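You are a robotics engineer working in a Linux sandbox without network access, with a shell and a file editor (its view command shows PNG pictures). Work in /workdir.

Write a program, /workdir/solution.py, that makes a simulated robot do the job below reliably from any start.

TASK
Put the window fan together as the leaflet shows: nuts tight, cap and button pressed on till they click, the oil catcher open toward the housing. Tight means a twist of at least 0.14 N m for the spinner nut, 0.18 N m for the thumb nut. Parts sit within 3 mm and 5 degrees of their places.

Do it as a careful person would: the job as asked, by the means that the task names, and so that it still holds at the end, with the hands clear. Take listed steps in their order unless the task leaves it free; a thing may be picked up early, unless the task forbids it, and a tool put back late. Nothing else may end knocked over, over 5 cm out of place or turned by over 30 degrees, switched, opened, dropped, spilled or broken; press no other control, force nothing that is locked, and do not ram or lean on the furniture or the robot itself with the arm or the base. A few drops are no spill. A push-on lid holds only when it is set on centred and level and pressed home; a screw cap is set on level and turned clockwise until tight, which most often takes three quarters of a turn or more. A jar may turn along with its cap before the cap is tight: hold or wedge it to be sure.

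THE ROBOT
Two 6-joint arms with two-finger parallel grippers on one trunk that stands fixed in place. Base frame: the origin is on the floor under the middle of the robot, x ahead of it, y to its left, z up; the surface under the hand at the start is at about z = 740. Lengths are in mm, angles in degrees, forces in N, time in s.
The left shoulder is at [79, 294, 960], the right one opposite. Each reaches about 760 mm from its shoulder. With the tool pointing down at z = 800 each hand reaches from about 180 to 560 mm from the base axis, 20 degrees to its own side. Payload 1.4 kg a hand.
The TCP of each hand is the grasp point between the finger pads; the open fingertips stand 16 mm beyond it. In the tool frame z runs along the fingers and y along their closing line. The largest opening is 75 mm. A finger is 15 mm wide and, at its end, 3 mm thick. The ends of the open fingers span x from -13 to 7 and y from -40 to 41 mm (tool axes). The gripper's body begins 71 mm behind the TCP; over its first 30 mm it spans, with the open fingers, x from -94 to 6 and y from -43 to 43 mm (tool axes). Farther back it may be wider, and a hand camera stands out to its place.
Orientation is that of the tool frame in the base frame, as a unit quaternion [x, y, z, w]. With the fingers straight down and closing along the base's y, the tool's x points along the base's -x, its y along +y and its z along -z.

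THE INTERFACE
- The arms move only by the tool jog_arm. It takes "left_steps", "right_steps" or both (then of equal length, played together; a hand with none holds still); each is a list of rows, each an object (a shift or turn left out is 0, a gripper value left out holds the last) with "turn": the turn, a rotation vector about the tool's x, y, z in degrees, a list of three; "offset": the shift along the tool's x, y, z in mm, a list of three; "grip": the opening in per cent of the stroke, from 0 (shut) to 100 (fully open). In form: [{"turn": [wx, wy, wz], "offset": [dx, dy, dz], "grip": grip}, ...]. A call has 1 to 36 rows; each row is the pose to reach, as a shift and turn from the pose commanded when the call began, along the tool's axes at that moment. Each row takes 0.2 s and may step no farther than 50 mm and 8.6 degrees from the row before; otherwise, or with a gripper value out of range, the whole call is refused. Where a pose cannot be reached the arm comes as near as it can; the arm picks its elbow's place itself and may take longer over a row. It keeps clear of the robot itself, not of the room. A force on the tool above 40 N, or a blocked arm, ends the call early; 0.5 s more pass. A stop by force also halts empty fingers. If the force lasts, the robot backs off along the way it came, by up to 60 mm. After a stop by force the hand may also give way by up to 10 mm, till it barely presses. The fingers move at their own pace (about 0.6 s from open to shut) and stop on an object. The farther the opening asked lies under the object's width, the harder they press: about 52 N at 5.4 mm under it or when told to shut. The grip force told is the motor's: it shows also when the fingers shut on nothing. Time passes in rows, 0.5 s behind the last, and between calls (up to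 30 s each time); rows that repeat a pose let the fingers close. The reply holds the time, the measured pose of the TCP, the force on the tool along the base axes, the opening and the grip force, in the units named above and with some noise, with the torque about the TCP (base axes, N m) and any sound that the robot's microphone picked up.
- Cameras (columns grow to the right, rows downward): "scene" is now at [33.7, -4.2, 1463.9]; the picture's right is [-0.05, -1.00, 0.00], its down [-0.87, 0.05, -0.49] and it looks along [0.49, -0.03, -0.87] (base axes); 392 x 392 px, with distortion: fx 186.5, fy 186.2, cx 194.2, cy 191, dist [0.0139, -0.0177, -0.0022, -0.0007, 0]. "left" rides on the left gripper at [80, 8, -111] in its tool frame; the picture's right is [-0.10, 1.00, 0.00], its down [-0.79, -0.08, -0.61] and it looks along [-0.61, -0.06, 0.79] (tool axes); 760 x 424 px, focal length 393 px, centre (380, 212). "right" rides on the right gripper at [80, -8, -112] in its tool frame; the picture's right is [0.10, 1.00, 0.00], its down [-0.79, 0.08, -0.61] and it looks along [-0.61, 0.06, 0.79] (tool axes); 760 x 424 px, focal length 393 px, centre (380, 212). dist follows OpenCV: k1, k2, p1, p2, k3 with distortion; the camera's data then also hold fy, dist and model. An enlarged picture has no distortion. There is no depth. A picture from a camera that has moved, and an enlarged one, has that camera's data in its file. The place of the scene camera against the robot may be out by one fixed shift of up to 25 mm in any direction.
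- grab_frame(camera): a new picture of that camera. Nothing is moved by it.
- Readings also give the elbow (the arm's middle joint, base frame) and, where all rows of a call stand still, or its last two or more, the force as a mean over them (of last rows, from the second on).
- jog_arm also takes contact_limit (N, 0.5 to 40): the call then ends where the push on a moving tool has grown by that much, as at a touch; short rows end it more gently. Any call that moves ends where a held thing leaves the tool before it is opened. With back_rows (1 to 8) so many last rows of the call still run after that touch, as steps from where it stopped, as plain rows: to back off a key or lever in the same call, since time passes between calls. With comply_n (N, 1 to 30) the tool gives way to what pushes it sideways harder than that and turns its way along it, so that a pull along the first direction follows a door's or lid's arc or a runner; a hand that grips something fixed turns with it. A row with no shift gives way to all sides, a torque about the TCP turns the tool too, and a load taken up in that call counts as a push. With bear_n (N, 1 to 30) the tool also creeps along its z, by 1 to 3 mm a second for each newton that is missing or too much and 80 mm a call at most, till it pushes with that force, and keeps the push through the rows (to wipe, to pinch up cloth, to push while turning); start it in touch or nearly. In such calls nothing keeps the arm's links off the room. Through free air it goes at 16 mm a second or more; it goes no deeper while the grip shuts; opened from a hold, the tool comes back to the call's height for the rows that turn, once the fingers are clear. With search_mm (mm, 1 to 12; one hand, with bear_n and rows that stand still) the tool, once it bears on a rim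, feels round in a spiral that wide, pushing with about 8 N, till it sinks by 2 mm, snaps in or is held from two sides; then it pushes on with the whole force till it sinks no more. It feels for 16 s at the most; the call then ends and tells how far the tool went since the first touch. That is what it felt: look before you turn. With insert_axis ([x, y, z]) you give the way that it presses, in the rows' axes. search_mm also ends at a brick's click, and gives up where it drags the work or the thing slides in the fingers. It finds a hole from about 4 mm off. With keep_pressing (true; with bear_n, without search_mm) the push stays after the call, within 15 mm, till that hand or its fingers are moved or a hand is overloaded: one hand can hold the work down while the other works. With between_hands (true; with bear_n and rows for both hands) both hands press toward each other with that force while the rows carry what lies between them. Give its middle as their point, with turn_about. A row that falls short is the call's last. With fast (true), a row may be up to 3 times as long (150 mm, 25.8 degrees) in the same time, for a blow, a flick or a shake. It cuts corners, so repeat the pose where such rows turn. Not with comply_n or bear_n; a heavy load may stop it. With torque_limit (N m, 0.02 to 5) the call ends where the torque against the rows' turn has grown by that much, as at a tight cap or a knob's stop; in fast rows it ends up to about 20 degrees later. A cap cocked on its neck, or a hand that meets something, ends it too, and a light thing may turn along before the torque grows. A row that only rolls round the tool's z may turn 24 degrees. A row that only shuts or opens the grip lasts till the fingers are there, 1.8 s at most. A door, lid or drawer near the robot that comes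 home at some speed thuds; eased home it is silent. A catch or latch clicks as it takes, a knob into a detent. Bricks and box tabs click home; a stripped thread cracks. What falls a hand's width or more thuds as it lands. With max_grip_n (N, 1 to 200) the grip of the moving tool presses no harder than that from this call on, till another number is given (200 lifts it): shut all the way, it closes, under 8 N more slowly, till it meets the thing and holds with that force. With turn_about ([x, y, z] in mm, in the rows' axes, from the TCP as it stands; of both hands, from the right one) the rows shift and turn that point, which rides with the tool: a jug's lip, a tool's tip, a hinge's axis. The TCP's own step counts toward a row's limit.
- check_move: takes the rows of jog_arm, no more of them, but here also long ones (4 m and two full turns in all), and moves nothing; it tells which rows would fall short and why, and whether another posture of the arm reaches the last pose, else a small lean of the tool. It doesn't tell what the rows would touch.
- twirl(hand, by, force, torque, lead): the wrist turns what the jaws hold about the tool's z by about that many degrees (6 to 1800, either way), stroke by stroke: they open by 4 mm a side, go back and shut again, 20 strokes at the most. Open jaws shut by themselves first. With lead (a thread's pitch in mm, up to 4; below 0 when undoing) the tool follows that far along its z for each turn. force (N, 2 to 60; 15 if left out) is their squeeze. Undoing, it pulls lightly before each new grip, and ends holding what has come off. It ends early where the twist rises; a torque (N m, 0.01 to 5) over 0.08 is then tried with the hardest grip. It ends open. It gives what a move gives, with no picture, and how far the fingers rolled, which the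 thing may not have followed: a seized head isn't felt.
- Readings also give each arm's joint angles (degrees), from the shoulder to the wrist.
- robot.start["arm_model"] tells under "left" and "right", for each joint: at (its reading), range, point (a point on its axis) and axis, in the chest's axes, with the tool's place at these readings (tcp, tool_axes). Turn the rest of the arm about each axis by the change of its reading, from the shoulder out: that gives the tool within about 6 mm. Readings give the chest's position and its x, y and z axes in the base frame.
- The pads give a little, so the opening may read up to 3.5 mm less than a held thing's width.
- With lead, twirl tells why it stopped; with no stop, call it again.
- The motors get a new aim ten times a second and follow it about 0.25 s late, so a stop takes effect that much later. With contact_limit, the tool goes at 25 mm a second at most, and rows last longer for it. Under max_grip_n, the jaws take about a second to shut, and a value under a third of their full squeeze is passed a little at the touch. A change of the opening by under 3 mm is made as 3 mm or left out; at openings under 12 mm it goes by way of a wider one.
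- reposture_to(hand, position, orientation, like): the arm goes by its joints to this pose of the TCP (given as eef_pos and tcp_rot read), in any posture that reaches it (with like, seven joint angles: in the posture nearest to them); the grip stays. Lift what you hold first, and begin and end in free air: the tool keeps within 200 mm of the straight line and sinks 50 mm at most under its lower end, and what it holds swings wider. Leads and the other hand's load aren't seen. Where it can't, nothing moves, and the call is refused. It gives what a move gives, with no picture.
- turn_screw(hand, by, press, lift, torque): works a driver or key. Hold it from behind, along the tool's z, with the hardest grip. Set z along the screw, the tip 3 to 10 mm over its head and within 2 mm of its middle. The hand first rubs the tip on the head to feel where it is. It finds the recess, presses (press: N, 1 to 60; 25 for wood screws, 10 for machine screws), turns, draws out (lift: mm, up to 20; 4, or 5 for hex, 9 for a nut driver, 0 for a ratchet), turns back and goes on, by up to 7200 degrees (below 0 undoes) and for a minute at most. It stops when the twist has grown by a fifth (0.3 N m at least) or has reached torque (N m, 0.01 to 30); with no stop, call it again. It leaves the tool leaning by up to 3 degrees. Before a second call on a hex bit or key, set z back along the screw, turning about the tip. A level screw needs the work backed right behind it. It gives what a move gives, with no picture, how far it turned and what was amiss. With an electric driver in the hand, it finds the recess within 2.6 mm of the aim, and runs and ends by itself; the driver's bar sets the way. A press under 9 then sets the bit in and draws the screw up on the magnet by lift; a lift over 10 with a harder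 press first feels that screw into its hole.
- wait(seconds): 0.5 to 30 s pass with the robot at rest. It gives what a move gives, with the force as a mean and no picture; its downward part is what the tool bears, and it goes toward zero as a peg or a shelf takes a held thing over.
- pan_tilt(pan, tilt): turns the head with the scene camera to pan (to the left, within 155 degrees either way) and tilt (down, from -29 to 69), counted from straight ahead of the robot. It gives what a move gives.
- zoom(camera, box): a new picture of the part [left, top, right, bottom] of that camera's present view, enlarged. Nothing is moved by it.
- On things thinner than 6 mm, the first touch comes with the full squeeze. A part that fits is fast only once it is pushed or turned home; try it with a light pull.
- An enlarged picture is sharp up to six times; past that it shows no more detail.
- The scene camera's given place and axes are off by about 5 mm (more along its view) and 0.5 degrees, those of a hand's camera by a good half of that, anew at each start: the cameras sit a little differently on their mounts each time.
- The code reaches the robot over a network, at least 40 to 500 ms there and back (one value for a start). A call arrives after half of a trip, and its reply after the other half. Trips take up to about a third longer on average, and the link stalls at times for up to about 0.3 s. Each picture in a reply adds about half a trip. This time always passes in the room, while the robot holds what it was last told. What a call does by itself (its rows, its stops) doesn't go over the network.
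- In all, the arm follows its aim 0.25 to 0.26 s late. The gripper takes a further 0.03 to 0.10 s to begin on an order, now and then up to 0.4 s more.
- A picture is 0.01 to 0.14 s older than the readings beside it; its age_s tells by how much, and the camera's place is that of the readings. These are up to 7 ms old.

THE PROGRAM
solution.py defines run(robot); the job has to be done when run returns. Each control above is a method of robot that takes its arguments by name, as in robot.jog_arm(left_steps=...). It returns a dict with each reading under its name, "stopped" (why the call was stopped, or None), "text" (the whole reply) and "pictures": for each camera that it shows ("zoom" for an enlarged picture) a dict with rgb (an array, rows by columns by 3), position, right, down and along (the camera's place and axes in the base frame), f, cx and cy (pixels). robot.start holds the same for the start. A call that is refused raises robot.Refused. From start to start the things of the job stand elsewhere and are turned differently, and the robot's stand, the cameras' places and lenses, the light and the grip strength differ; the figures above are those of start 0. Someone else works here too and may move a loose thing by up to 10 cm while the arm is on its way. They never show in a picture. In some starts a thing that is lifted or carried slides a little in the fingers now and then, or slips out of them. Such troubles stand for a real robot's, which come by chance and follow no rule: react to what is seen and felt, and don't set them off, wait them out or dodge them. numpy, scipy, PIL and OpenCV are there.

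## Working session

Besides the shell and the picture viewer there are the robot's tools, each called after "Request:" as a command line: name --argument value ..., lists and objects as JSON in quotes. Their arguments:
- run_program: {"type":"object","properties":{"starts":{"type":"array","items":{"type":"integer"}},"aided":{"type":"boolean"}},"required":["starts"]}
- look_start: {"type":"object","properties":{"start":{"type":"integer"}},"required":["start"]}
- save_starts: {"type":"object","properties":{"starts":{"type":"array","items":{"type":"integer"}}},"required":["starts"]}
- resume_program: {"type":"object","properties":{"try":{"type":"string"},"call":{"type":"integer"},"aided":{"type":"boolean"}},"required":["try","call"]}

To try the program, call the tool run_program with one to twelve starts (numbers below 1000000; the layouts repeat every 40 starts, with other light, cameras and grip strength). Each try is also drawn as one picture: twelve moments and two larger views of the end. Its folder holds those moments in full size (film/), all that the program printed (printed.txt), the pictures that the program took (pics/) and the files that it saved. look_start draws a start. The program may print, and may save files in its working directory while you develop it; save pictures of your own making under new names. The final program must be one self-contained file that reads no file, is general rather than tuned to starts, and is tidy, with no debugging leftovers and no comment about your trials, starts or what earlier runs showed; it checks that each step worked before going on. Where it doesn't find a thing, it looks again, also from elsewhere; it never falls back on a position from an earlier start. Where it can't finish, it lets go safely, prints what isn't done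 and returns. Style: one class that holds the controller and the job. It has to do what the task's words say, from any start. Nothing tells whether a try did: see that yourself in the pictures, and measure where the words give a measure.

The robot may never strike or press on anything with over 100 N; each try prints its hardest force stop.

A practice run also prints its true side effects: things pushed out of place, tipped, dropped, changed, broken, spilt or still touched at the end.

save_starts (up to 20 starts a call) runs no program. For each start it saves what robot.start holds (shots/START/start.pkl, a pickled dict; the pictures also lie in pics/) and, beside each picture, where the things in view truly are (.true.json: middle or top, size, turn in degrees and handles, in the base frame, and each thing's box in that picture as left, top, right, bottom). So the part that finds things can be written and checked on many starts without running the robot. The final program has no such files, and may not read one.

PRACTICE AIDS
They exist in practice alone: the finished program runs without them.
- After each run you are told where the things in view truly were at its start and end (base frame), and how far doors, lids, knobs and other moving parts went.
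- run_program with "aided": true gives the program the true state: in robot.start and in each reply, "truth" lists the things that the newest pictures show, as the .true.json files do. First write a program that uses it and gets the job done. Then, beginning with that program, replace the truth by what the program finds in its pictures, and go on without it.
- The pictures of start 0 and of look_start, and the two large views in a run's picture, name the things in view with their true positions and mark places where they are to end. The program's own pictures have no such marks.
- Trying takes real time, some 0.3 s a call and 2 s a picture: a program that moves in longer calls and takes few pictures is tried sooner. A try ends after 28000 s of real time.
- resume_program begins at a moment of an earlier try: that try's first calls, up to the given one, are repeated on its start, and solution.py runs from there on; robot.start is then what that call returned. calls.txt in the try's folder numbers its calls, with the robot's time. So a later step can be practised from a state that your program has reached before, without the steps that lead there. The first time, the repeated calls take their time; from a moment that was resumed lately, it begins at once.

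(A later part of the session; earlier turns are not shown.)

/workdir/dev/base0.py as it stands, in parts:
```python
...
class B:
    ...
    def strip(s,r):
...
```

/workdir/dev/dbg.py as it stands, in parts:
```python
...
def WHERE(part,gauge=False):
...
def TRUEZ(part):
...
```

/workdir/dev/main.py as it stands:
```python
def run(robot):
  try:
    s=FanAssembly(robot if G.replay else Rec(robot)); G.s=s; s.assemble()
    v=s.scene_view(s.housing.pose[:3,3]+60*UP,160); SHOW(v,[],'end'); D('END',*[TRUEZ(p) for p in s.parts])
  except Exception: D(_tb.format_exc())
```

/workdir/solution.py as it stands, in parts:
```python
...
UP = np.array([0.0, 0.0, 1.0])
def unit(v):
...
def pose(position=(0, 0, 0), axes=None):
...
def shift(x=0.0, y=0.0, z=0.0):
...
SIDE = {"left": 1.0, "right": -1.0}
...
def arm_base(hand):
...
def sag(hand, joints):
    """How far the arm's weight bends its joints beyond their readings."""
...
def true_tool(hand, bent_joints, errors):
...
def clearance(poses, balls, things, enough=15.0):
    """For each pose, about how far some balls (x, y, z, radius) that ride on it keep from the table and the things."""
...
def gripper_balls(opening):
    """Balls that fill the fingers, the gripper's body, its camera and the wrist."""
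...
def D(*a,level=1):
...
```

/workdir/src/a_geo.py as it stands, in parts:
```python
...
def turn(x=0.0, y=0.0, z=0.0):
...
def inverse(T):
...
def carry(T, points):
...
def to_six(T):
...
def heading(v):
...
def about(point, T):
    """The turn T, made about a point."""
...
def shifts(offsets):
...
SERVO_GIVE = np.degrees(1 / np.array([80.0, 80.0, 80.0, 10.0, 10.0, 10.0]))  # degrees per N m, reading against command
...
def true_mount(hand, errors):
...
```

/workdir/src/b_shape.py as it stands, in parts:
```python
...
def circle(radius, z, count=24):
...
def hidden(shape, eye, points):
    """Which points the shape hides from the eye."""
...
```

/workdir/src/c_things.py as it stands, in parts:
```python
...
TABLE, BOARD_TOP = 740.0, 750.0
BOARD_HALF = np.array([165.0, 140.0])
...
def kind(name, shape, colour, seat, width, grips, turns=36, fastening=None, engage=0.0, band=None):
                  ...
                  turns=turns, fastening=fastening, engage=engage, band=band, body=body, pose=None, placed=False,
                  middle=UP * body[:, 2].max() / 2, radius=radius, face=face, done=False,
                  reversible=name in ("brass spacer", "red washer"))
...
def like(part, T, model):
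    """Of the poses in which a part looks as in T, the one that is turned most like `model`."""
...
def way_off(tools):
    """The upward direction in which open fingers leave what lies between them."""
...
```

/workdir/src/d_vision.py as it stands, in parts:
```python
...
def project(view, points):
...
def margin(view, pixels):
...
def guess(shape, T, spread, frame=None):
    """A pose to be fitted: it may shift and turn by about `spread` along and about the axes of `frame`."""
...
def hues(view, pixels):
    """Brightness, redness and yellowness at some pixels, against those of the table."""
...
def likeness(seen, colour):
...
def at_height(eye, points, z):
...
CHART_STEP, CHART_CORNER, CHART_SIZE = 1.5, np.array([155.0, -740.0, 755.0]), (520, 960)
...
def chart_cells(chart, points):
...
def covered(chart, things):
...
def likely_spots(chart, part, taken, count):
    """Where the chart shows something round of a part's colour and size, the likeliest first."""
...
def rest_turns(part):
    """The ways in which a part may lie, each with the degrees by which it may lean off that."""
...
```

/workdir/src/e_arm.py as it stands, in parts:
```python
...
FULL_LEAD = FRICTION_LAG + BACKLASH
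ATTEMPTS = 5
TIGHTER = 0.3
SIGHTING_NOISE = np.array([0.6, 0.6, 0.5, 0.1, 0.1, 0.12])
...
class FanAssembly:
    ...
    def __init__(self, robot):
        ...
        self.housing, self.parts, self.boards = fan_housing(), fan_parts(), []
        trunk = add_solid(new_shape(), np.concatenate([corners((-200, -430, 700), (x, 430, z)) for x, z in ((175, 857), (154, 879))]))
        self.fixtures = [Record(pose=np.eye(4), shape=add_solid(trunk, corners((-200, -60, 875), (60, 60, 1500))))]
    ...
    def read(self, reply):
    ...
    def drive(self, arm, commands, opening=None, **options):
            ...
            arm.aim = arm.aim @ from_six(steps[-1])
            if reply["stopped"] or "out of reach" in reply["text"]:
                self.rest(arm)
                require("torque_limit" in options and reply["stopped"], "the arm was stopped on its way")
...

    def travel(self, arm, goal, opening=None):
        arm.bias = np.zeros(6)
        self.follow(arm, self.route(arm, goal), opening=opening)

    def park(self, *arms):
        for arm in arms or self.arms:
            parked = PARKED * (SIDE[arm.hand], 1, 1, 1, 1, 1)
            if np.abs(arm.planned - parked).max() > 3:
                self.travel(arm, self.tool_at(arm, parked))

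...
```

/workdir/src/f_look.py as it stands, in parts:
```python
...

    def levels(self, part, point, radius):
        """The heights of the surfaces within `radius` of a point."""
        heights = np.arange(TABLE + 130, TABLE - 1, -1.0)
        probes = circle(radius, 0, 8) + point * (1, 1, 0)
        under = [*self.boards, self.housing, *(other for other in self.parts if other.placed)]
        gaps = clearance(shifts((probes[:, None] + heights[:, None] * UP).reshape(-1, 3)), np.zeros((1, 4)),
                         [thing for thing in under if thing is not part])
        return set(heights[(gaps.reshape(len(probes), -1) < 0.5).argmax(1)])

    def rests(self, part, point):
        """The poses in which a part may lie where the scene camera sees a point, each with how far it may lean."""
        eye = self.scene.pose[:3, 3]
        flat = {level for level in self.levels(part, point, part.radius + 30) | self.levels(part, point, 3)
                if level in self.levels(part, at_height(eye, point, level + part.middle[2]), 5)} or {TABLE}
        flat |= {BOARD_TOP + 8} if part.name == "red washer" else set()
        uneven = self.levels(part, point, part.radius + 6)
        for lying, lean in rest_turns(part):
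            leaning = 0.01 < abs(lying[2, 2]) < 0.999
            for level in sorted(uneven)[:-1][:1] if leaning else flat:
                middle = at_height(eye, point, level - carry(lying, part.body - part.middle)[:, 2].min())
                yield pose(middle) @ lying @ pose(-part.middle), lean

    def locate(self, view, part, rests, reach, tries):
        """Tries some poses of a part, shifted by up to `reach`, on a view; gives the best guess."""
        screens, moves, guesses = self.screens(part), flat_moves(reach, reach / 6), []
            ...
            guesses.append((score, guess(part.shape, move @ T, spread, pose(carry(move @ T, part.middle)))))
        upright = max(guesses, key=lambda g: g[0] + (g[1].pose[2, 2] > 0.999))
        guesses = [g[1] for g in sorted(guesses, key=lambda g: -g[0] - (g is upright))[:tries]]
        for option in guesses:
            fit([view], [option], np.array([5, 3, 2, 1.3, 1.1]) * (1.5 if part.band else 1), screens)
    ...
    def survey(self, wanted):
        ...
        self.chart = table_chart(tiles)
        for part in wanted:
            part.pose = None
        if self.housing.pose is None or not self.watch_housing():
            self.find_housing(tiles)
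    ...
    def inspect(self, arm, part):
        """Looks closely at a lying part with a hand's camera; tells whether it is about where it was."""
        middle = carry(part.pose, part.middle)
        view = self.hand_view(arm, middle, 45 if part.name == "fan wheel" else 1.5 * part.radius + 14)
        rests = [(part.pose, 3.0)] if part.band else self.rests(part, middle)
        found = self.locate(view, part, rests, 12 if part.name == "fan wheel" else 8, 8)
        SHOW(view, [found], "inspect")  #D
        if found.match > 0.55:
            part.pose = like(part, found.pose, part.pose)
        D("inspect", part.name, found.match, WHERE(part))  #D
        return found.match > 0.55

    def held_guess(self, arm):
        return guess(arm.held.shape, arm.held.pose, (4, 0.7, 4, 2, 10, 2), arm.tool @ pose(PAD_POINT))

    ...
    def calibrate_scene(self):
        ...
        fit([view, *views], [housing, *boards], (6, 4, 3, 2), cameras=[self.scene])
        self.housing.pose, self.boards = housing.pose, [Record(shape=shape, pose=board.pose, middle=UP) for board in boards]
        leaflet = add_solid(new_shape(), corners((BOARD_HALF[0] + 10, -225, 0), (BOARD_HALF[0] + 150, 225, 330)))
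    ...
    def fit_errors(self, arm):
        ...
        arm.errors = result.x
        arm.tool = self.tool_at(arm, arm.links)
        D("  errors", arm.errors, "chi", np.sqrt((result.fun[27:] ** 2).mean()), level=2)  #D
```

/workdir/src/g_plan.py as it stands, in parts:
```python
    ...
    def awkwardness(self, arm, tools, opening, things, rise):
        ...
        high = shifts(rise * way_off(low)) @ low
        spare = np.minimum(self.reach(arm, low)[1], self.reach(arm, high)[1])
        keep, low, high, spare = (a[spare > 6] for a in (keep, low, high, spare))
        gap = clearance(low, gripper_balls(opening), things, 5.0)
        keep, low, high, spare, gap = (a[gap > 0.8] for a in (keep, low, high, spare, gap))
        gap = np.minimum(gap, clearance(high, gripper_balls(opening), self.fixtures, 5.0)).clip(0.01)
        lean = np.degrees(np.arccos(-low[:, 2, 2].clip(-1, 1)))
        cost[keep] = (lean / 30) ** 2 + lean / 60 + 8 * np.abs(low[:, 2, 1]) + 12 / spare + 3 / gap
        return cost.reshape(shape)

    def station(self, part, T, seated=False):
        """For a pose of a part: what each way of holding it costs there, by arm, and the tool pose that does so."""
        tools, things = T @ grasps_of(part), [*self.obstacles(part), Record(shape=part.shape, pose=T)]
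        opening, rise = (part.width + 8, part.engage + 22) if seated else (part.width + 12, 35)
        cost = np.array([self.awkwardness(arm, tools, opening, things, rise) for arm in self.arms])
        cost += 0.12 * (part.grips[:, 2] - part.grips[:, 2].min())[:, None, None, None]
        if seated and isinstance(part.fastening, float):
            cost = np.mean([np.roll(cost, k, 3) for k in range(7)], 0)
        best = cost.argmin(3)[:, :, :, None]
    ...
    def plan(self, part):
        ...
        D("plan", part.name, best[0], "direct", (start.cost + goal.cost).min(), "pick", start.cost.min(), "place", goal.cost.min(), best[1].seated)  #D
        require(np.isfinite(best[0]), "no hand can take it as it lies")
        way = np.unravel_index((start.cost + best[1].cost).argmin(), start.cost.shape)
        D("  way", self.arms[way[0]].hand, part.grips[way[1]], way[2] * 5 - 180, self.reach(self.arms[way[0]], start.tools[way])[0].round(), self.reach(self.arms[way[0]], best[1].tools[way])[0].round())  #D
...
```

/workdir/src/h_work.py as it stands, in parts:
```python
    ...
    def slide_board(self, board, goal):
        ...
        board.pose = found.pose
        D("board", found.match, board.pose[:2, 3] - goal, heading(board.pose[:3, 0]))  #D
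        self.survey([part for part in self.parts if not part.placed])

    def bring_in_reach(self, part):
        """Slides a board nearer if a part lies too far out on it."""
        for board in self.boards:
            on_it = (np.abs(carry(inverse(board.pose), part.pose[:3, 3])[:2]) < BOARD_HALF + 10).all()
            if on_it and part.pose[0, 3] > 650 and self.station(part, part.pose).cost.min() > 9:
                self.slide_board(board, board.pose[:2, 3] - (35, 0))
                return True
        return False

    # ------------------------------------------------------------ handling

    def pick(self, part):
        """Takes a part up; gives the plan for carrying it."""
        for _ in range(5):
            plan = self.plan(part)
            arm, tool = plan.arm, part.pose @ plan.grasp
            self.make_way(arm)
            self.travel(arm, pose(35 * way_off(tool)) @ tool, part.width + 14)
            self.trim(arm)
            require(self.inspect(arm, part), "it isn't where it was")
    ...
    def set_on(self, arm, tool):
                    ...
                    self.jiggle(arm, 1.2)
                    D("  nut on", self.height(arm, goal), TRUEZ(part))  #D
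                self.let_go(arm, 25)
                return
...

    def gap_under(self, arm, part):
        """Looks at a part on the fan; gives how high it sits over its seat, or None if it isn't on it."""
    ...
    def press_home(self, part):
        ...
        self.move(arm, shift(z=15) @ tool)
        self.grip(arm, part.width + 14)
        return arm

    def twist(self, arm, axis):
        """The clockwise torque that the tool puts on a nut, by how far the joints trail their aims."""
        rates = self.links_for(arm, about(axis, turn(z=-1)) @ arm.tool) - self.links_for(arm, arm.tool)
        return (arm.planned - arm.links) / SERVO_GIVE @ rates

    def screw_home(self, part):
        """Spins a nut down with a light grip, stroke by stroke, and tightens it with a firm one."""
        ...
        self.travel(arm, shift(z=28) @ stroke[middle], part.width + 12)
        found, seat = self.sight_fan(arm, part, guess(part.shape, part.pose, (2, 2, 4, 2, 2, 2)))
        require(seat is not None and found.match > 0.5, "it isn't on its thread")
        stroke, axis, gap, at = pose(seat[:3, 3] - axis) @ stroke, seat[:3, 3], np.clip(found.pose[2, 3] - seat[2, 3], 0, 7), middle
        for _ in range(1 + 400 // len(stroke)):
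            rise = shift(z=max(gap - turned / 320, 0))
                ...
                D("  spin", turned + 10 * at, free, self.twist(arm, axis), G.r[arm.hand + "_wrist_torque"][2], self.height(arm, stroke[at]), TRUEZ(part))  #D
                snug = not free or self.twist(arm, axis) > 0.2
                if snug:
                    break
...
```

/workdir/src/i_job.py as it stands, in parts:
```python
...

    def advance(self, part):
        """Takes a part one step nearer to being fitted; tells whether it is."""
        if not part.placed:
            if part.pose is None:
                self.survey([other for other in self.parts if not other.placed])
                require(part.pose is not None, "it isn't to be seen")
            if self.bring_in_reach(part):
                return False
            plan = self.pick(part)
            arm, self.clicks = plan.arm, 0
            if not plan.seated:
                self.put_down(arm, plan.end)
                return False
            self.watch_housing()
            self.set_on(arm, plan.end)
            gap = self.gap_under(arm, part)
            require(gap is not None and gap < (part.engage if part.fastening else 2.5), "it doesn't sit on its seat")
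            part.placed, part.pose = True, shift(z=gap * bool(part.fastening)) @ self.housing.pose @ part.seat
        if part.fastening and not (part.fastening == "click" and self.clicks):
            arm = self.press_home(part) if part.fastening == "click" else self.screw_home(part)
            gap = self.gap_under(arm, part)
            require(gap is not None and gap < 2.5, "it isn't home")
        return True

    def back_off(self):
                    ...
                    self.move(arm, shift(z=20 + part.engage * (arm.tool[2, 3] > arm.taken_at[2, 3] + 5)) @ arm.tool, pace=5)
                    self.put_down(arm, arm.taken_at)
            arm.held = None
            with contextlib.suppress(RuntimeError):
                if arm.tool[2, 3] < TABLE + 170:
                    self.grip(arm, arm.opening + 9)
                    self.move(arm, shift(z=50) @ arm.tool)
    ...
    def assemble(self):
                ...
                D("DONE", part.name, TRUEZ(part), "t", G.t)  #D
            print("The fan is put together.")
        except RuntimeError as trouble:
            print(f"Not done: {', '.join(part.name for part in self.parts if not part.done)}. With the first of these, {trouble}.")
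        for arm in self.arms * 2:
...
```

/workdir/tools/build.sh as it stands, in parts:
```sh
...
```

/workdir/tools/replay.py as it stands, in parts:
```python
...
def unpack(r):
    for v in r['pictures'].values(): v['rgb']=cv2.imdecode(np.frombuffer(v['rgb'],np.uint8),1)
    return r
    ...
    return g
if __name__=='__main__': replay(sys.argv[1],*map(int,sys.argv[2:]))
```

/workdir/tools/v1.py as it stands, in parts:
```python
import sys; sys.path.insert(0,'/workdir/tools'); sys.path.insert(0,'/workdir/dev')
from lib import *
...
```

```bash
cd /workdir && cat > tools/sub.py <<'E'
# usage from python: from sub import sub ; sub(file, old, new)
def sub(f,old,new):
    f='/workdir/src/'+f if '/' not in f else f
    s=open(f).read(); assert s.count(old)==1,(f,s.count(old),old[:80]); open(f,'w').write(s.replace(old,new))
def fn(f,name,new):
    "replace a whole def"
    import re
    f='/workdir/src/'+f; s=open(f).read(); m=re.search(r'^( *)(@staticmethod\n *)?def '+name+r'\(.*\n((\1 .*|)\n)*',s,re.M); assert m,name
    old=m.group(0); tail=old[len(old.rstrip('\n')):]
    open(f,'w').write(s[:m.start()]+(new.strip('\n')+tail if new.strip() else '')+s[m.end():])
E
cat > tmp/p.py <<'E'
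import sys; sys.path.insert(0,'/workdir/tools')
from sub import *
fn('e_arm.py','route','''
    def ways_up(self, arm, tool):
        """Ever higher ways off a tool pose, each as the links' angles at its corners; far out, they also draw the arm in."""
        inward = (arm_base(arm.hand) - tool[:3, 3]) * (1, 1, 0)
        pull = unit(inward) * np.clip(np.linalg.norm(inward) - 400, 0, 130)
        for offsets in ([], [30 * UP], [70 * UP], [40 * UP, 80 * UP + pull], [120 * UP], [70 * UP, 120 * UP + pull], [90 * UP, 180 * UP + pull]):
            yield [self.links_for(arm, pose(offset) @ tool) for offset in offsets]

    def route(self, arm, goal):
        """A path to a far pose that rises at either end as much as the things on the way ask for."""
        start, things, balls = self.tool_at(arm, arm.planned), self.obstacles(arm.held), self.balls(arm)
        gaps = clearance(np.array([start, goal]), balls, things, 30) - 3
        ups, downs, best = list(self.ways_up(arm, start)), list(self.ways_up(arm, goal)), (-np.inf, None)
        for up, down in sorted(itertools.product(range(len(ups)), repeat=2), key=sum):
            stops = [arm.planned, *ups[up], *downs[down][::-1], self.links_for(arm, goal)]
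            path = np.concatenate([np.linspace(p, q, 2 + int(np.abs((q - p) / (2.5, 2.5, 3, 4, 4, 5)).max()))[1:]
                                   for p, q in zip(stops, stops[1:])])
            bend = sag(arm.hand, path.mean(0))
            tools = np.array([true_tool(arm.hand, links + bend, arm.errors) for links in path])
            apart = np.linalg.norm(tools[:, None, :2, 3] - (start[:2, 3], goal[:2, 3]), axis=2)
            spare = (clearance(tools, balls, things, 26) - (gaps + 0.3 * apart).min(1).clip(max=25)).min()
            if spare > best[0] + 1:
                best = spare, path
            if spare > -1:
                break
        if best[0] < -2: D("TIGHT travel", best[0], gaps)  #D
        return best[1]
''')
fn('e_arm.py','travel','''
    def travel(self, arm, goal, opening=None):
        """Takes the tool to a far pose; the fingers move halfway, where they are clear of all things."""
        arm.bias, path = np.zeros(6), self.route(arm, goal)
        if opening is not None and abs(opening - arm.opening) > 3 and len(path) > 1:
            self.follow(arm, path[:len(path) // 2])
            path = path[len(path) // 2:]
        self.follow(arm, path, opening=opening)
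''')
sub('e_arm.py','''            if reply["stopped"] or "out of reach" in reply["text"]:
''','''            if "robot's body" in reply["text"]:
                self.fixtures[0].pose = shift(6, 0, 4) @ self.fixtures[0].pose
            if reply["stopped"] or "out of reach" in reply["text"]:
''')
sub('e_arm.py','((175, 857), (154, 879))','((180, 870), (168, 888))')
sub('g_plan.py','''        spare = np.minimum(self.reach(arm, low)[1], self.reach(arm, high)[1])
        keep, low, high, spare = (a[spare > 6] for a in (keep, low, high, spare))
        gap = clearance(low, gripper_balls(opening), things, 5.0)
        keep, low, high, spare, gap = (a[gap > 0.8] for a in (keep, low, high, spare, gap))
        gap = np.minimum(gap, clearance(high, gripper_balls(opening), self.fixtures, 5.0)).clip(0.01)
        lean = np.degrees(np.arccos(-low[:, 2, 2].clip(-1, 1)))
        cost[keep] = (lean / 30) ** 2 + lean / 60 + 8 * np.abs(low[:, 2, 1]) + 12 / spare + 3 / gap
''','''        joints, spare = self.reach(arm, low)
        spare, across = np.minimum(spare, self.reach(arm, high)[1]), (-SIDE[arm.hand] * joints[:, 0] - 45).clip(0)
        keep, low, high, spare, across = (a[spare > 6] for a in (keep, low, high, spare, across))
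        gap = clearance(low, gripper_balls(opening), things, 5.0)
        keep, low, high, spare, across, gap = (a[gap > 0.8] for a in (keep, low, high, spare, across, gap))
        gap = np.minimum(gap, clearance(high, gripper_balls(opening), self.fixtures, 5.0)).clip(0.01)
        lean = np.degrees(np.arccos(-low[:, 2, 2].clip(-1, 1)))
        cost[keep] = (lean / 30) ** 2 + lean / 60 + 8 * np.abs(low[:, 2, 1]) + 12 / spare + 3 / gap + across / 20
''')
E
python tmp/p.py; cat > tmp/q.py <<'E'
import sys; sys.path.insert(0,'tools')
from replay import *
g=replay('runs/012_start5',113,'runs/012_start5/solution.py',False); globals().update({k:v for k,v in g.items() if k!='__name__'})
ims=[]
for n,(name,kw,r) in enumerate(entries('runs/012_start5')):
    if 104<=n<=113 and name=='zoom': ims.append(unpack(r)['pictures']['zoom']['rgb'][...,::-1])
    if n>113: break
cv2.imwrite('tmp/m.jpg',np.vstack([np.hstack(ims[:4]),np.hstack(ims[4:8])]))
E
python tmp/q.py; grep -E 'spinner' runs/012_start5/dbg.txt | head -16 | cut -c1-150
```

```text
replay ends at 114 jog_arm jog_arm
20.   spot spinner nut [471.5 -279.5] match 0.79 colour 0.86
20.   spot spinner nut [821. 470.5] match 0.57 colour 0.96
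20.   spot spinner nut [843.5 482.5] match 0.34 colour 0.95
20.   spot spinner nut [212. 524.5] match 0.44 colour 0.69
20 found spinner nut 0.54 [ 469.7 -276.8 758.5] tilt 28 dir 105 yaw 120.2 | err [ 0.4 -2. -0.5] tilt 30 yaw -103.0
85.   spot spinner nut [471.5 -284. ] match 0.56 colour 0.56
85.   spot spinner nut [822.5 470.5] match 0.49 colour 0.96
85.   spot spinner nut [845. 482.5] match 0.49 colour 0.95
85.   spot spinner nut [212. 524.5] match 0.43 colour 0.67
85 found spinner nut 0.23 [834. 469.7 755.8] tilt 87 dir 117 yaw 118.7 | err [362.8 745.4 -3.2] tilt 30 yaw -103.0
113.   spot spinner nut [471.5 -284. ] match 0.58 colour 0.52
113.   spot spinner nut [819.5 469. ] match 0.57 colour 0.94
113.   spot spinner nut [842. 481.] match 0.48 colour 0.94
113.   spot spinner nut [864.5 493. ] match 0.50 colour 0.93
113 found spinner nut 0.31 [809.7 466.1 755.5] tilt 90 dir -58 yaw -66.2 | err [338.6 741.8 -3.5] tilt 30 yaw -103.0
150.   spot spinner nut [471.5 -284. ] match 0.58 colour 0.51
```

View /workdir/tmp/m.jpg

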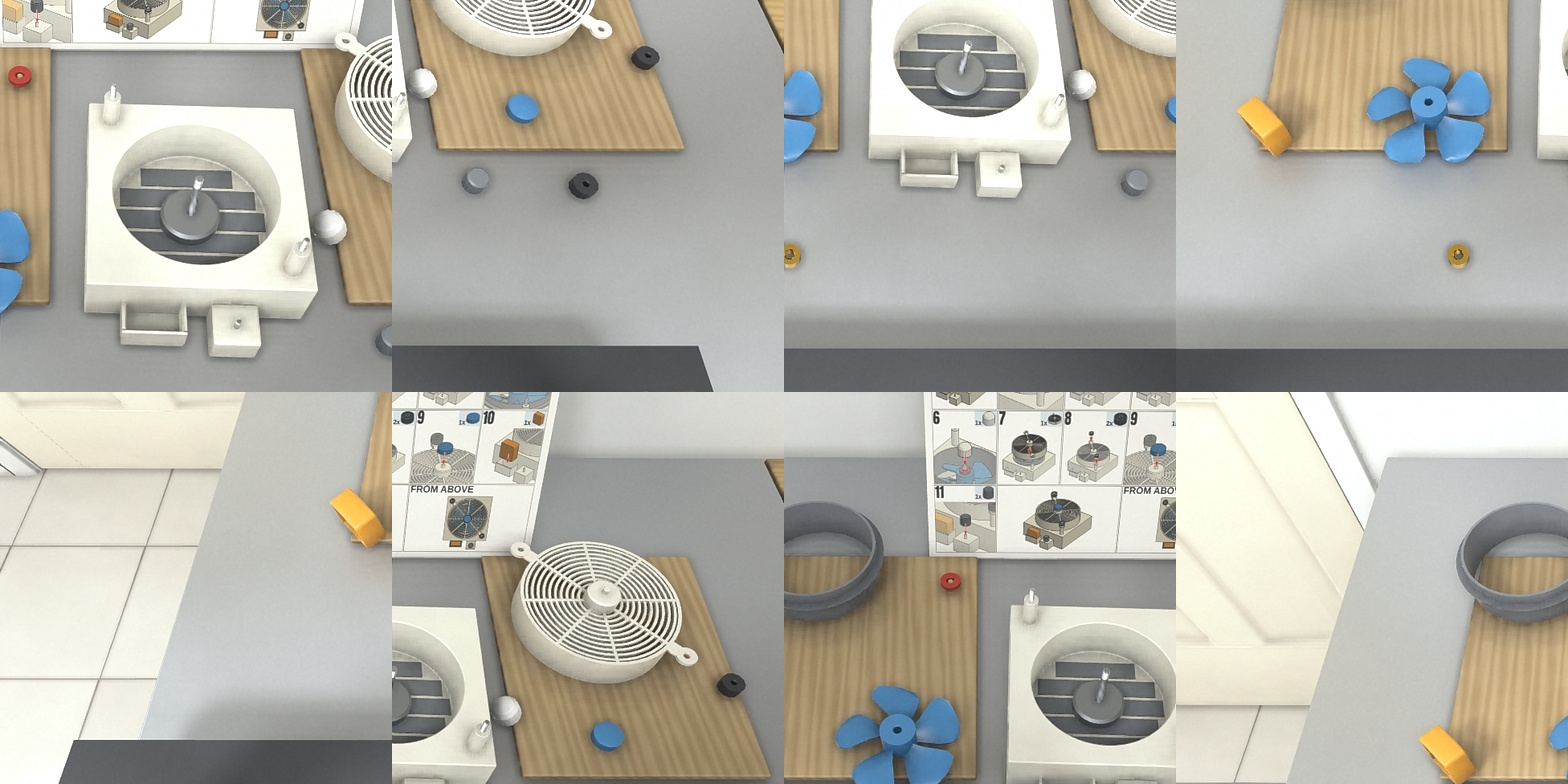

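```bash
cd /workdir && cat > tmp/q.py <<'E'
import json,glob,numpy as np
for s in range(20):
    t=json.load(open(glob.glob(f'shots/{s}/pics/*scene*.true.json')[0])); t=t if isinstance(t,list) else t['things']
    d={x['name']:x['centre'] for x in t}
    f=lambda n:f"{d[n][:2]} {min(np.hypot(d[n][0]-60,d[n][1]-y) for y in(300,-300)):.0f}" if n in d else None
    print(s,'H',d['window fan housing'][:2],'washer',f('red washer'),'guard',f('fan guard'),'ring',f('grease ring'),'board',d.get('fan wheel board'))
E
python tmp/q.py; cat tools/d2.py | head -30
```

```text
0 H [567.0, -35.0] washer [674.0, 135.0] 636 guard [589.0, -365.0] 533 ring [681.0, 306.0] 621 board [564.0, 240.0, 751.0]
1 H [544.0, -95.0] washer [680.0, 89.0] 655 guard [633.0, -357.0] 576 ring [678.0, 275.0] 619 board None
2 H [550.0, 39.0] washer [674.0, 235.0] 617 guard [618.0, -357.0] 561 ring [638.0, 456.0] 599 board [564.0, 340.0, 751.0]
3 H [558.0, -53.0] washer [674.0, 133.0] 636 guard [621.0, -313.0] 561 ring [673.0, 355.0] 615 board [563.0, 237.0, 751.0]
4 H [563.0, -4.0] washer [674.0, 185.0] 625 guard [608.0, -306.0] 548 ring [630.0, 439.0] 587 board [564.0, 290.0, 751.0]
5 H [568.0, -130.0] washer [674.0, 35.0] 669 guard [619.0, -410.0] 570 ring [694.0, 208.0] 641 board [564.0, 140.0, 751.0]
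6 H [553.0, 12.0] washer None guard [636.0, -337.0] 577 ring [661.0, 381.0] 606 board [560.0, 307.0, 751.0]
7 H [550.0, -77.0] washer [674.0, 85.0] 651 guard [619.0, -360.0] 562 ring [629.0, 230.0] 573 board [564.0, 190.0, 751.0]
8 H [648.0, -34.0] washer [776.0, 155.0] 731 guard [723.0, -290.0] 663 ring [771.0, 343.0] 712 board None
9 H [553.0, -158.0] washer [674.0, 35.0] 669 guard [619.0, -410.0] 570 ring [669.0, 215.0] 615 board [564.0, 140.0, 751.0]
10 H [541.0, -154.0] washer [674.0, 35.0] 669 guard [660.0, -506.0] 634 ring [735.0, 187.0] 684 board [564.0, 140.0, 751.0]
11 H [602.0, -100.0] washer [724.0, 85.0] 698 guard [669.0, -360.0] 612 ring [750.0, 256.0] 691 board [614.0, 190.0, 751.0]
12 H [544.0, -95.0] washer None guard [658.0, -463.0] 620 ring [656.0, 266.0] 597 board None
13 H [544.0, -95.0] washer [674.0, 85.0] 651 guard [637.0, -455.0] 597 ring [659.0, 316.0] 599 board [564.0, 190.0, 751.0]
14 H [551.0, 5.0] washer [673.0, 183.0] 624 guard [625.0, -263.0] 566 ring [703.0, 364.0] 646 board [561.0, 286.0, 751.0]
15 H [594.0, -95.0] washer [724.0, 85.0] 698 guard [717.0, -465.0] 677 ring [716.0, 237.0] 659 board [614.0, 190.0, 751.0]
16 H [554.0, 47.0] washer [680.0, 214.0] 626 guard [686.0, -304.0] 626 ring [727.0, 370.0] 671 board [569.0, 318.0, 751.0]
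17 H [566.0, -36.0] washer [674.0, 138.0] 635 guard [620.0, -307.0] 560 ring [680.0, 373.0] 624 board [564.0, 243.0, 751.0]
18 H [565.0, -67.0] washer [657.0, 105.0] 628 guard [646.0, -450.0] 605 ring [686.0, 263.0] 627 board [543.0, 206.0, 751.0]
19 H [664.0, 48.0] washer [762.0, 217.0] 707 guard [699.0, -201.0] 647 ring [715.0, 361.0] 658 board None
import sys,glob,pickle,time
g={}
exec(''.join(open(f).read() for f in sorted(glob.glob('/workdir/src/*.py')))+'\ndef D(*a,**k):pass\n')
np.set_printoptions(precision=1,suppress=True,linewidth=200)
st=pickle.load(open('/workdir/shots/0/start.pkl','rb'))
s=FanAssembly(Record(start=st))
for yaw,y in((-90,-140),(-90,-60),(-90,0),(-90,50),(90,-100),(90,0)):
  print(yaw,y)
  for x in (range(380,521,20) if yaw<0 else range(320,441,30)):
    s.housing.pose=shift(x,y,745)@turn(z=yaw); c=[]; t=time.time()
    for p in s.parts: p.pose=None
    for p in s.parts:
        if p.name not in('grease ring','fan wheel','red washer','fan guard'):
            C=s.station(p,s.housing.pose@p.seat,True).cost; w=np.unravel_index(C.argmin(),C.shape); ok=np.flatnonzero(np.isfinite(C).any((0,1,3,4)))*5-180
            if p.turns==4: ok=np.flatnonzero(np.isfinite(C[:,:,:36]).any((0,1,3,4)))*5-90,np.flatnonzero(np.isfinite(C[:,:,36:]).any((0,1,3,4)))*5-90; ok=max(ok,key=len)
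            c.append(f'{p.name[-6:]} {C.min():4.1f} {"LR"[w[0]]}'+(f'{ok.min():3d}..{ok.max():2d}' if len(ok) else ' '*7))
        p.pose=s.housing.pose@p.seat
    print(' ',x,'|'.join(x[6:] for x in c),round(time.time()-t,1))
```

```bash
cd /workdir && cat > tmp/p.py <<'E'
import sys; sys.path.insert(0,'/workdir/tools')
from sub import *
sub('c_things.py','face=face, done=False,','face=face, done=False, last=None, doubts=[],')
fn('f_look.py','levels','''
    def levels(self, part, point, radius):
        """The heights of the surfaces all round a point."""
        heights = np.arange(TABLE + 130, TABLE - 1, -1.0)
        probes = circle(radius, 0, 12) + point * (1, 1, 0)
        under = [*self.boards, self.housing, *(other for other in self.parts if other.placed)]
        gaps = clearance(shifts((probes[:, None] + heights[:, None] * UP).reshape(-1, 3)), np.zeros((1, 4)),
                         [thing for thing in under if thing is not part and thing.pose is not None])
        return heights[(gaps.reshape(len(probes), -1) < 0.5).argmax(1)]
''')
fn('f_look.py','rests','''
    def rests(self, part, point):
        """The poses in which a part may lie where the scene camera sees a point, each with how far it may lean."""
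        eye = self.scene.pose[:3, 3]
        flat = {level for level in {*self.levels(part, point, part.radius + 30), *self.levels(part, point, 3)}
                if level in self.levels(part, at_height(eye, point, level + part.middle[2]), 5)} or {TABLE}
        flat |= {BOARD_TOP + 8} if part.name == "red washer" else set()
        ground = self.levels(part, point, part.radius + 6)
        downhill = -unit((ground == BOARD_TOP) @ circle(1, 0, 12))
        for lying, lean in rest_turns(part):
            leaning = 0.01 < abs(lying[2, 2]) < 0.999
            for level in [TABLE][:TABLE in ground and unit(lying[:2, 2]) @ downhill[:2] > 0.6] if leaning else flat:
                middle = at_height(eye, point, level - carry(lying, part.body - part.middle)[:, 2].min())
                yield pose(middle) @ lying @ pose(-part.middle), lean
'''.replace("for level in [TABLE][:TABLE in ground and unit(lying[:2, 2]) @ downhill[:2] > 0.6] if leaning else flat:","""if leaning and (TABLE not in ground or unit(lying[:2, 2]) @ downhill[:2] < 0.6):
                continue
            for level in {TABLE} if leaning else flat:"""))
sub('f_look.py','''        upright = max(guesses, key=lambda g: g[0] + (g[1].pose[2, 2] > 0.999))
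        guesses = [g[1] for g in sorted(guesses, key=lambda g: -g[0] - (g is upright))[:tries]]
''','''        ranked = [option for _, option in sorted(guesses, key=lambda g: -g[0])]
        leans = [round(option.pose[2, 2], 3) for option in ranked]
        guesses = [option for k, option in enumerate(ranked) if k < tries or leans.index(leans[k]) == k]
''')
sub('f_look.py','''        for part in wanted:
            part.pose = None
''','''        for part in wanted:
            self.forget(part)
''')
fn('f_look.py','find','''
    @staticmethod
    def forget(part, doubt=False):
        """Drops a part's pose; with `doubt`, what is seen there is less likely to be taken for the part again."""
        if part.pose is not None:
            part.last, part.pose = carry(part.pose, part.middle), None
            part.doubts += [part.last] * doubt

    def odds(self, part, point):
        """How likely a part is to lie at a point, whatever shows there."""
        ahead, aside, _ = carry(inverse(self.fixtures[-1].pose), point) if self.boards else UP
        return ((1.0 if ahead < 165 and abs(aside) < 480 else 0.3) * (1.5 if part.last is not None and np.linalg.norm(point - part.last) < 15 else 1)
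                * 0.3 ** sum(np.linalg.norm(point - doubt) < 30 for doubt in part.doubts))

    def find(self, part, tiles):
        taken, best = covered(self.chart, self.obstacles(*self.boards, self.fixtures[0])), 0.0
        spots = list(likely_spots(self.chart, part, taken, 2 if part.band else 4))
        if part.last is not None:
            last = at_height(self.chart.eye, part.last, CHART_CORNER[2])
            spots = [last, *(spot for spot in spots if np.linalg.norm(spot - last) > 0.4 * min(part.radius, 30))]
        for spot in spots:
            view = max(tiles, key=lambda tile: margin(tile, project(tile, spot)))
            found = self.locate(view, part, self.rests(part, spot), 15 if part.band else part.radius / 2, 3)
            face = carry(found.pose, part.middle + part.face)
            cells = chart_cells(self.chart, face).clip(0, np.subtract(CHART_SIZE, 1))
            colour = (likeness(hues(view, project(view, face)[None])[0], part.colour) * (1 - 0.7 * taken[tuple(cells.T)])).mean()
            score = colour * found.match ** 2
            D("  spot", part.name, spot[:2], "match", found.match, "colour", colour, level=2)  #D
            if score > 0.1 and score * self.odds(part, face.mean(0)) > best:
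                best, part.pose = score * self.odds(part, face.mean(0)), found.pose
        D("found", part.name, best, WHERE(part), level=2 - (best < 0.3))  #D
''')
sub('f_look.py','''        if found.match > 0.55:
            part.pose = like(part, found.pose, part.pose)
        D("inspect", part.name, found.match, WHERE(part))  #D
        return found.match > 0.55
''','''        if found.match > 0.55:
            part.pose = like(part, found.pose, part.pose)
        else:
            self.forget(part, doubt=True)
        D("inspect", part.name, found.match, WHERE(part))  #D
        require(part.pose is not None, "it isn't where it was")
''')
sub('f_look.py','''"""Looks closely at a lying part with a hand's camera; tells whether it is about where it was."""''','''"""Looks closely at a lying part with a hand's camera."""''')
sub('f_look.py','''        rests = [(part.pose, 3.0)] if part.band else self.rests(part, middle)
        found = self.locate(view, part, rests, 12 if part.name == "fan wheel" else 8, 8)''','''        rests = [(part.pose, 3.0), *(() if part.band else self.rests(part, middle))]
        found = self.locate(view, part, rests, 12 if part.name == "fan wheel" else 8, 6)''')
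sub('f_look.py','Record(shape=shape, pose=board.pose, middle=UP) for board in boards]','Record(shape=shape, pose=board.pose, home=board.pose, middle=UP) for board in boards]')
# plan
sub('g_plan.py','''        if seated and isinstance(part.fastening, float):
''','''        if T is part.pose and not part.band:
            for arm, costs in zip(self.arms, cost):
                costs[np.isfinite(costs)] += 8 * self.hidden_share(arm, part, tools[np.isfinite(costs)])
        if seated and isinstance(part.fastening, float):
''')
sub('g_plan.py','''    def station(self''','''    def hidden_share(self, arm, part, tools):
        """How much of a lying part other things hide from the camera of a hand that is about to take it."""
        eyes = (shifts(HOVER * way_off(tools)) @ tools @ true_mount(arm.hand, arm.errors))[:, :3, 3]
        frames = [(thing.shape, inverse(thing.pose)) for thing in self.obstacles(part, *self.boards, *self.fixtures)]
        return np.mean([np.any([hidden(shape, carry(T, point), carry(T, eyes)) for shape, T in frames], 0)
                        for point in carry(part.pose, part.middle) + circle(part.radius, 0, 6)], 0)

    def station(self''')
sub('g_plan.py','else (part.width + 12, 35)','else (part.width + 12, HOVER)')
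sub('e_arm.py','ATTEMPTS = 5\n','HOVER = 35\nATTEMPTS = 6\n')
sub('g_plan.py','''        require(np.isfinite(best[0]), "no hand can take it as it lies")
''','''        if not np.isfinite(best[0]):
            self.forget(part, doubt=True)
            raise RuntimeError("no hand can take it as it lies")
''')
fn('h_work.py','pick','''
    def approach(self, part):
        """Brings a hand over a part and looks, till what it sees suits its plan; gives that plan."""
        for _ in range(4):
            plan = self.plan(part)
            arm, tool = plan.arm, part.pose @ plan.grasp
            self.make_way(arm)
            self.travel(arm, pose(HOVER * way_off(tool)) @ tool, part.width + 14)
            self.trim(arm)
            self.inspect(arm, part)
            change = to_six(inverse(tool) @ part.pose @ plan.grasp)
            room = clearance((part.pose @ plan.grasp)[None], gripper_balls(part.width + 12), self.obstacles(part))
            if np.linalg.norm(change[:3]) < 15 and np.linalg.norm(change[3:]) < 8 and room > -1:
                return plan
        raise RuntimeError("it isn't clear how it lies")

    def pick(self, part):
        """Takes a part up; gives the plan for carrying it."""
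        plan = self.approach(part)
        arm, tool = plan.arm, part.pose @ plan.grasp
        self.settle(arm, pose(16 * way_off(tool)) @ tool, 2.5)
        self.settle(arm, tool, 2.0)
        self.grip(arm, 0)
        D(" gripped", arm.opening, to_six(inverse(tool) @ arm.tool).round(1))  #D
        arm.held, arm.taken_at, arm.grasp = part, tool, inverse(tool) @ pose(tool[:3, 3] - arm.tool[:3, 3]) @ part.pose
        arm.grasp[1, 3] = inverse(plan.grasp)[1, 3]
        require(self.holds(arm), "the fingers missed it")
        self.move(arm, shift(z=25) @ tool, pace=5)
        require(self.holds(arm) and self.measure_grasp(arm), "it didn't come up well")
        return plan
''')
fn('h_work.py','gap_under','''
    def sight_seated(self, arm, part):
        """Looks at a part on the fan; gives how high it sits over its seat (infinite if it isn't on it), and that seat."""
        found, seat = self.sight_fan(arm, part, guess(part.shape, part.pose, (2, 2, 4, 2, 2, 2), pose(carry(part.pose, part.middle))))
        if seat is None or found.match < 0.5:
            return np.inf, seat
        off = carry(found.pose, part.middle) - carry(seat, part.middle)
        part.pose = self.housing.pose @ part.seat @ inverse(seat) @ found.pose
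        if part.turns > 4 and not part.band:
            sight = unit(found.pose[:3, 3] - (arm.tool @ true_mount(arm.hand, arm.errors))[:3, 3])
            off -= sight * (off[:2] @ sight[:2]) / (sight[:2] @ sight[:2] + 0.2)
        turned = np.linalg.norm(to_six(inverse(like(part, seat, found.pose)) @ found.pose)[3:])
        D(" gap", off.round(1), turned, TRUEZ(part))  #D
        return off[2] if np.linalg.norm(off[:2]) < 4 and turned < 6 else np.inf, seat

    def check_seat(self, arm, part, allowed):
        """Sees that a part sits no more than `allowed` mm over its seat, if need be from other sides."""
        tool = arm.tool
        for swerve in (0, 35, -35):
            look = shift(z=10) @ about(part.pose[:3, 3], turn(z=swerve)) @ tool
            if swerve:
                if not np.isfinite(self.awkwardness(arm, look[None], arm.opening, self.obstacles(), 0)):
                    continue
                self.travel(arm, look)
            if self.sight_seated(arm, part)[0] < allowed:
                return
        raise RuntimeError("it doesn't sit on its seat")
''')
fn('h_work.py','twist','''
    def twist(self, arm, axis):
        """The clockwise torque on a nut: the lesser of what the wrist tells and of what the joints' trailing shows."""
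        rates = self.links_for(arm, about(axis, turn(z=-1)) @ arm.tool) - self.links_for(arm, arm.tool)
        return min((arm.planned - arm.links) / SERVO_GIVE @ rates, arm.twist)
''')
sub('e_arm.py','''                arm.tool = self.tool_at(arm, arm.links)
                if arm.held:''','''                arm.tool, arm.twist = self.tool_at(arm, arm.links), reply[arm.hand + "_wrist_torque"][2]
                if arm.held:''')
sub('h_work.py','''        found, seat = self.sight_fan(arm, part, guess(part.shape, part.pose, (2, 2, 4, 2, 2, 2)))
        require(seat is not None and found.match > 0.5, "it isn't on its thread")
        stroke, axis, gap, at = pose(seat[:3, 3] - axis) @ stroke, seat[:3, 3], np.clip(found.pose[2, 3] - seat[2, 3], 0, 7), middle
''','''        gap, seat = self.sight_seated(arm, part)
        part.placed = gap < part.engage
        require(part.placed, "it isn't on its thread")
        stroke, axis, gap, at = pose(seat[:3, 3] - axis) @ stroke, seat[:3, 3], np.clip(gap, 0, 7), middle
''')
sub('h_work.py','self.twist(arm, axis) > 0.2\n','self.twist(arm, axis) > 0.17\n')
sub('h_work.py','TRUEZ(part))  #D\n                snug','TRUEZ(part), level=2)  #D\n                snug')
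sub('e_arm.py','TIGHTER = 0.3','TIGHTER = 0.25')
fn('h_work.py','bring_in_reach','''
    def bring_in_reach(self, part):
        """Slides a board nearer if a part lies too far out on it; tells whether it did."""
        for board in self.boards:
            on_it = (np.abs(carry(inverse(board.pose), part.pose[:3, 3])[:2]) < BOARD_HALF + 10).all()
            if on_it and part.pose[0, 3] > 650 and self.station(part, part.pose).cost.min() > 7:
                self.slide_board(board, board.pose[:2, 3] - (35, 0))
                self.survey([other for other in self.parts if not other.placed])
                return True
        return False

    def put_boards_back(self):
        """Slides a board back that is too far from its place; tells whether none was."""
        for board in self.boards:
            if np.linalg.norm(board.pose[:2, 3] - board.home[:2, 3]) > 42:
                self.slide_board(board, board.home[:2, 3] - (15, 0))
                return False
        return True
''')
sub('h_work.py','''heading(board.pose[:3, 0]))  #D
        self.survey([part for part in self.parts if not part.placed])
''','''heading(board.pose[:3, 0]))  #D
''')
fn('i_job.py','advance','''
    def advance(self, part):
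        """Takes a part one step nearer to being fitted; tells whether it is."""
        if not part.placed:
            if part.pose is None:
                self.survey([other for other in self.parts if not other.placed])
                require(part.pose is not None, "it isn't to be seen")
            if self.bring_in_reach(part):
                return False
            plan = self.pick(part)
            arm, self.clicks = plan.arm, 0
            if not plan.seated:
                self.put_down(arm, plan.end)
                return False
            self.watch_housing()
            self.set_on(arm, plan.end)
            self.check_seat(arm, part, part.engage if part.fastening else SEATED)
            part.placed = True
        if part.fastening and not (part.fastening == "click" and self.clicks):
            self.check_seat(self.press_home(part) if part.fastening == "click" else self.screw_home(part), part, SEATED)
        part.pose = self.housing.pose @ part.seat
        return True
''')
sub('e_arm.py','HOVER = 35\n','HOVER = 35\nSEATED = 3.5\n')
sub('h_work.py','''        self.grip(arm, part.width + 14)
        return arm
''','''        self.grip(arm, part.width + 14)
        require(self.clicks, "it doesn't click")
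        return arm
''')
sub('i_job.py','''                    self.put_down(arm, arm.taken_at)
            arm.held = None
''','''                    self.put_down(arm, arm.taken_at)
            if arm.held:
                arm.held = None
                self.forget(part)
''')
fn('i_job.py','persist','''
    def persist(self, step, *arguments):
        """Repeats a step till it tells that it is done, backing off after each trouble."""
        troubles = ["it takes too many moves"]
        for _ in range(2 * ATTEMPTS):
            try:
                if step(*arguments):
                    return
            except RuntimeError as trouble:
                troubles.append(str(trouble))
                D("TROUBLE", trouble)  #D
                self.back_off()
                if len(troubles) > ATTEMPTS:
                    break
        raise RuntimeError(troubles[-1])
''')
sub('i_job.py','''            print("The fan is put together.")
''','''            print("The fan is put together.")
            self.persist(self.put_boards_back)
''')
E
python tmp/p.py && tools/build.sh dev/main.py && cat tools/dry.py | head -40
```

```text
1806 solution.py
# planner dry run on the true layouts
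exec(open('/workdir/dev/lib.py').read())
exec(compile(''.join(open(f).read() for f in sorted(glob.glob('/workdir/src/[e-y]*.py'))),'cls','exec')); exec(open('/workdir/dev/dbg.py').read()); G.f=sys.stdout; G.dir='tmp'
def setup(st,hx=355):
    L=pickle.load(open(f'runs/008_start{st}/log.pkl','rb')); tr=[l for l in L if l[0]=='grab_frame'][0][2]['truth']
    s=FanAssembly(Record(start=L[3][2])); used=[]
    for p in s.parts:
        t=[t for t in tr if t['name']==p.name and not any(t is u for u in used)][0]; used.append(t)
        p.pose=pose(t['centre'])@turn(z=t['yaw'])@turn(x=(90-t['tilt']) if p.turns==4 else t['tilt'] if t['tilt']>80 else 0)@pose(-p.middle)
    w=s.parts[3].pose[:3,3]; bs=add_box(new_shape(6.0),(*-BOARD_HALF,0),(*BOARD_HALF,10),1.0)
    s.boards=[Record(shape=bs,pose=shift(w[0]-110,w[1]+105-k,740)) for k in (0,570)]
    s.housing.pose=shift(z=5)@truepose(tr[0]); s.housing.pose[:2,3]=hx,w[1]-180
    s.chart=Record(hues=np.zeros(CHART_SIZE+(3,)),eye=np.array([34,0,1464.]))
    return s
if __name__=='__main__':
  for st in map(int,sys.argv[2:]):
    s=setup(st,float(sys.argv[1])); print('==',st,s.housing.pose[:2,3]); G.f=open('/dev/null','w')
    for p in s.parts:
        t0=time.time(); rec=[]; D=lambda *a,**k:rec.append(a); pl=s.plan(p); a=rec[0]
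        print(f"{p.name.split()[-1][:4]} {a[2]:.0f}({a[6]:.0f},{a[8]:.0f}){'' if a[9] else 'R'}"+(f" {rec[1][1][0]}{rec[1][3]}" if pl else '')+(f' {time.time()-t0:.0f}s' if time.time()-t0>2 else ''),end=' | ')
    print()
```

```bash
cd /workdir && cat > tmp/p.py <<'E'
import sys; sys.path.insert(0,'/workdir/tools')
from sub import *
sub('h_work.py','''        if seat is None or found.match < 0.5:
            return np.inf, seat
''','''        if seat is None or found.match < 0.5:
            return np.inf, None
''')
fn('h_work.py','check_seat','''
    def check_seat(self, arm, part, allowed):
        """Sees that a part sits no more than `allowed` mm over its seat, if need be from other sides; gives gap and seat."""
        tool, seen = arm.tool, False
        for swerve in (0, 35, -35):
            look = shift(z=10) @ about(part.pose[:3, 3], turn(z=swerve)) @ tool
            if swerve:
                if not np.isfinite(self.awkwardness(arm, look[None], arm.opening, self.obstacles(), 0)):
                    continue
                self.travel(arm, look)
            gap, seat = self.sight_seated(arm, part)
            if gap < allowed:
                return gap, seat
            seen |= seat is not None
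        if not seen:
            part.placed = False
            self.forget(part)
        raise RuntimeError("it doesn't sit on its seat")
''')
sub('h_work.py','''        gap, seat = self.sight_seated(arm, part)
        part.placed = gap < part.engage
        require(part.placed, "it isn't on its thread")
''','''        gap, seat = self.check_seat(arm, part, part.engage)
''')
sub('h_work.py','''        require(self.holds(arm) and self.measure_grasp(arm), "it didn't come up well")''','''        require(self.holds(arm) and self.height(arm, tool) > 8 and self.measure_grasp(arm), "it didn't come up well")''')
E
python tmp/p.py && tools/build.sh dev/main.py && cat > tools/s.sh <<'E'
#!/bin/bash
# s.sh run : short summary of each start
for d in /workdir/runs/$1_start*; do echo "== $(basename $d) $(grep DONE $d/dbg.txt | awk '{printf "%s ",$1}')"; grep -E 'TROUBLE|TEXT|Error|TIGHT|board|REFUSED|^[0-9]* found|line ' $d/dbg.txt | grep -v -E 'heard: (snap|click).\]|torque grew' | cut -c1-${2:-170} | head -${3:-14}; grep END $d/dbg.txt | sed -E 's#/-?[0-9]+( |$)# #g'; done
E
chmod +x tools/s.sh; cat > tools/l.sh <<'E'
#!/bin/bash
# l.sh run start from to [all]
awk -v a=$3 -v b=$4 '$1+0>=a && $1+0<=b' /workdir/runs/$1_start$2/dbg.txt | if [ -z "$5" ]; then grep -v '^[0-9]*\.'; else cat; fi | cut -c1-170
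E
chmod +x tools/l.sh
```

```text
1809 solution.py
```

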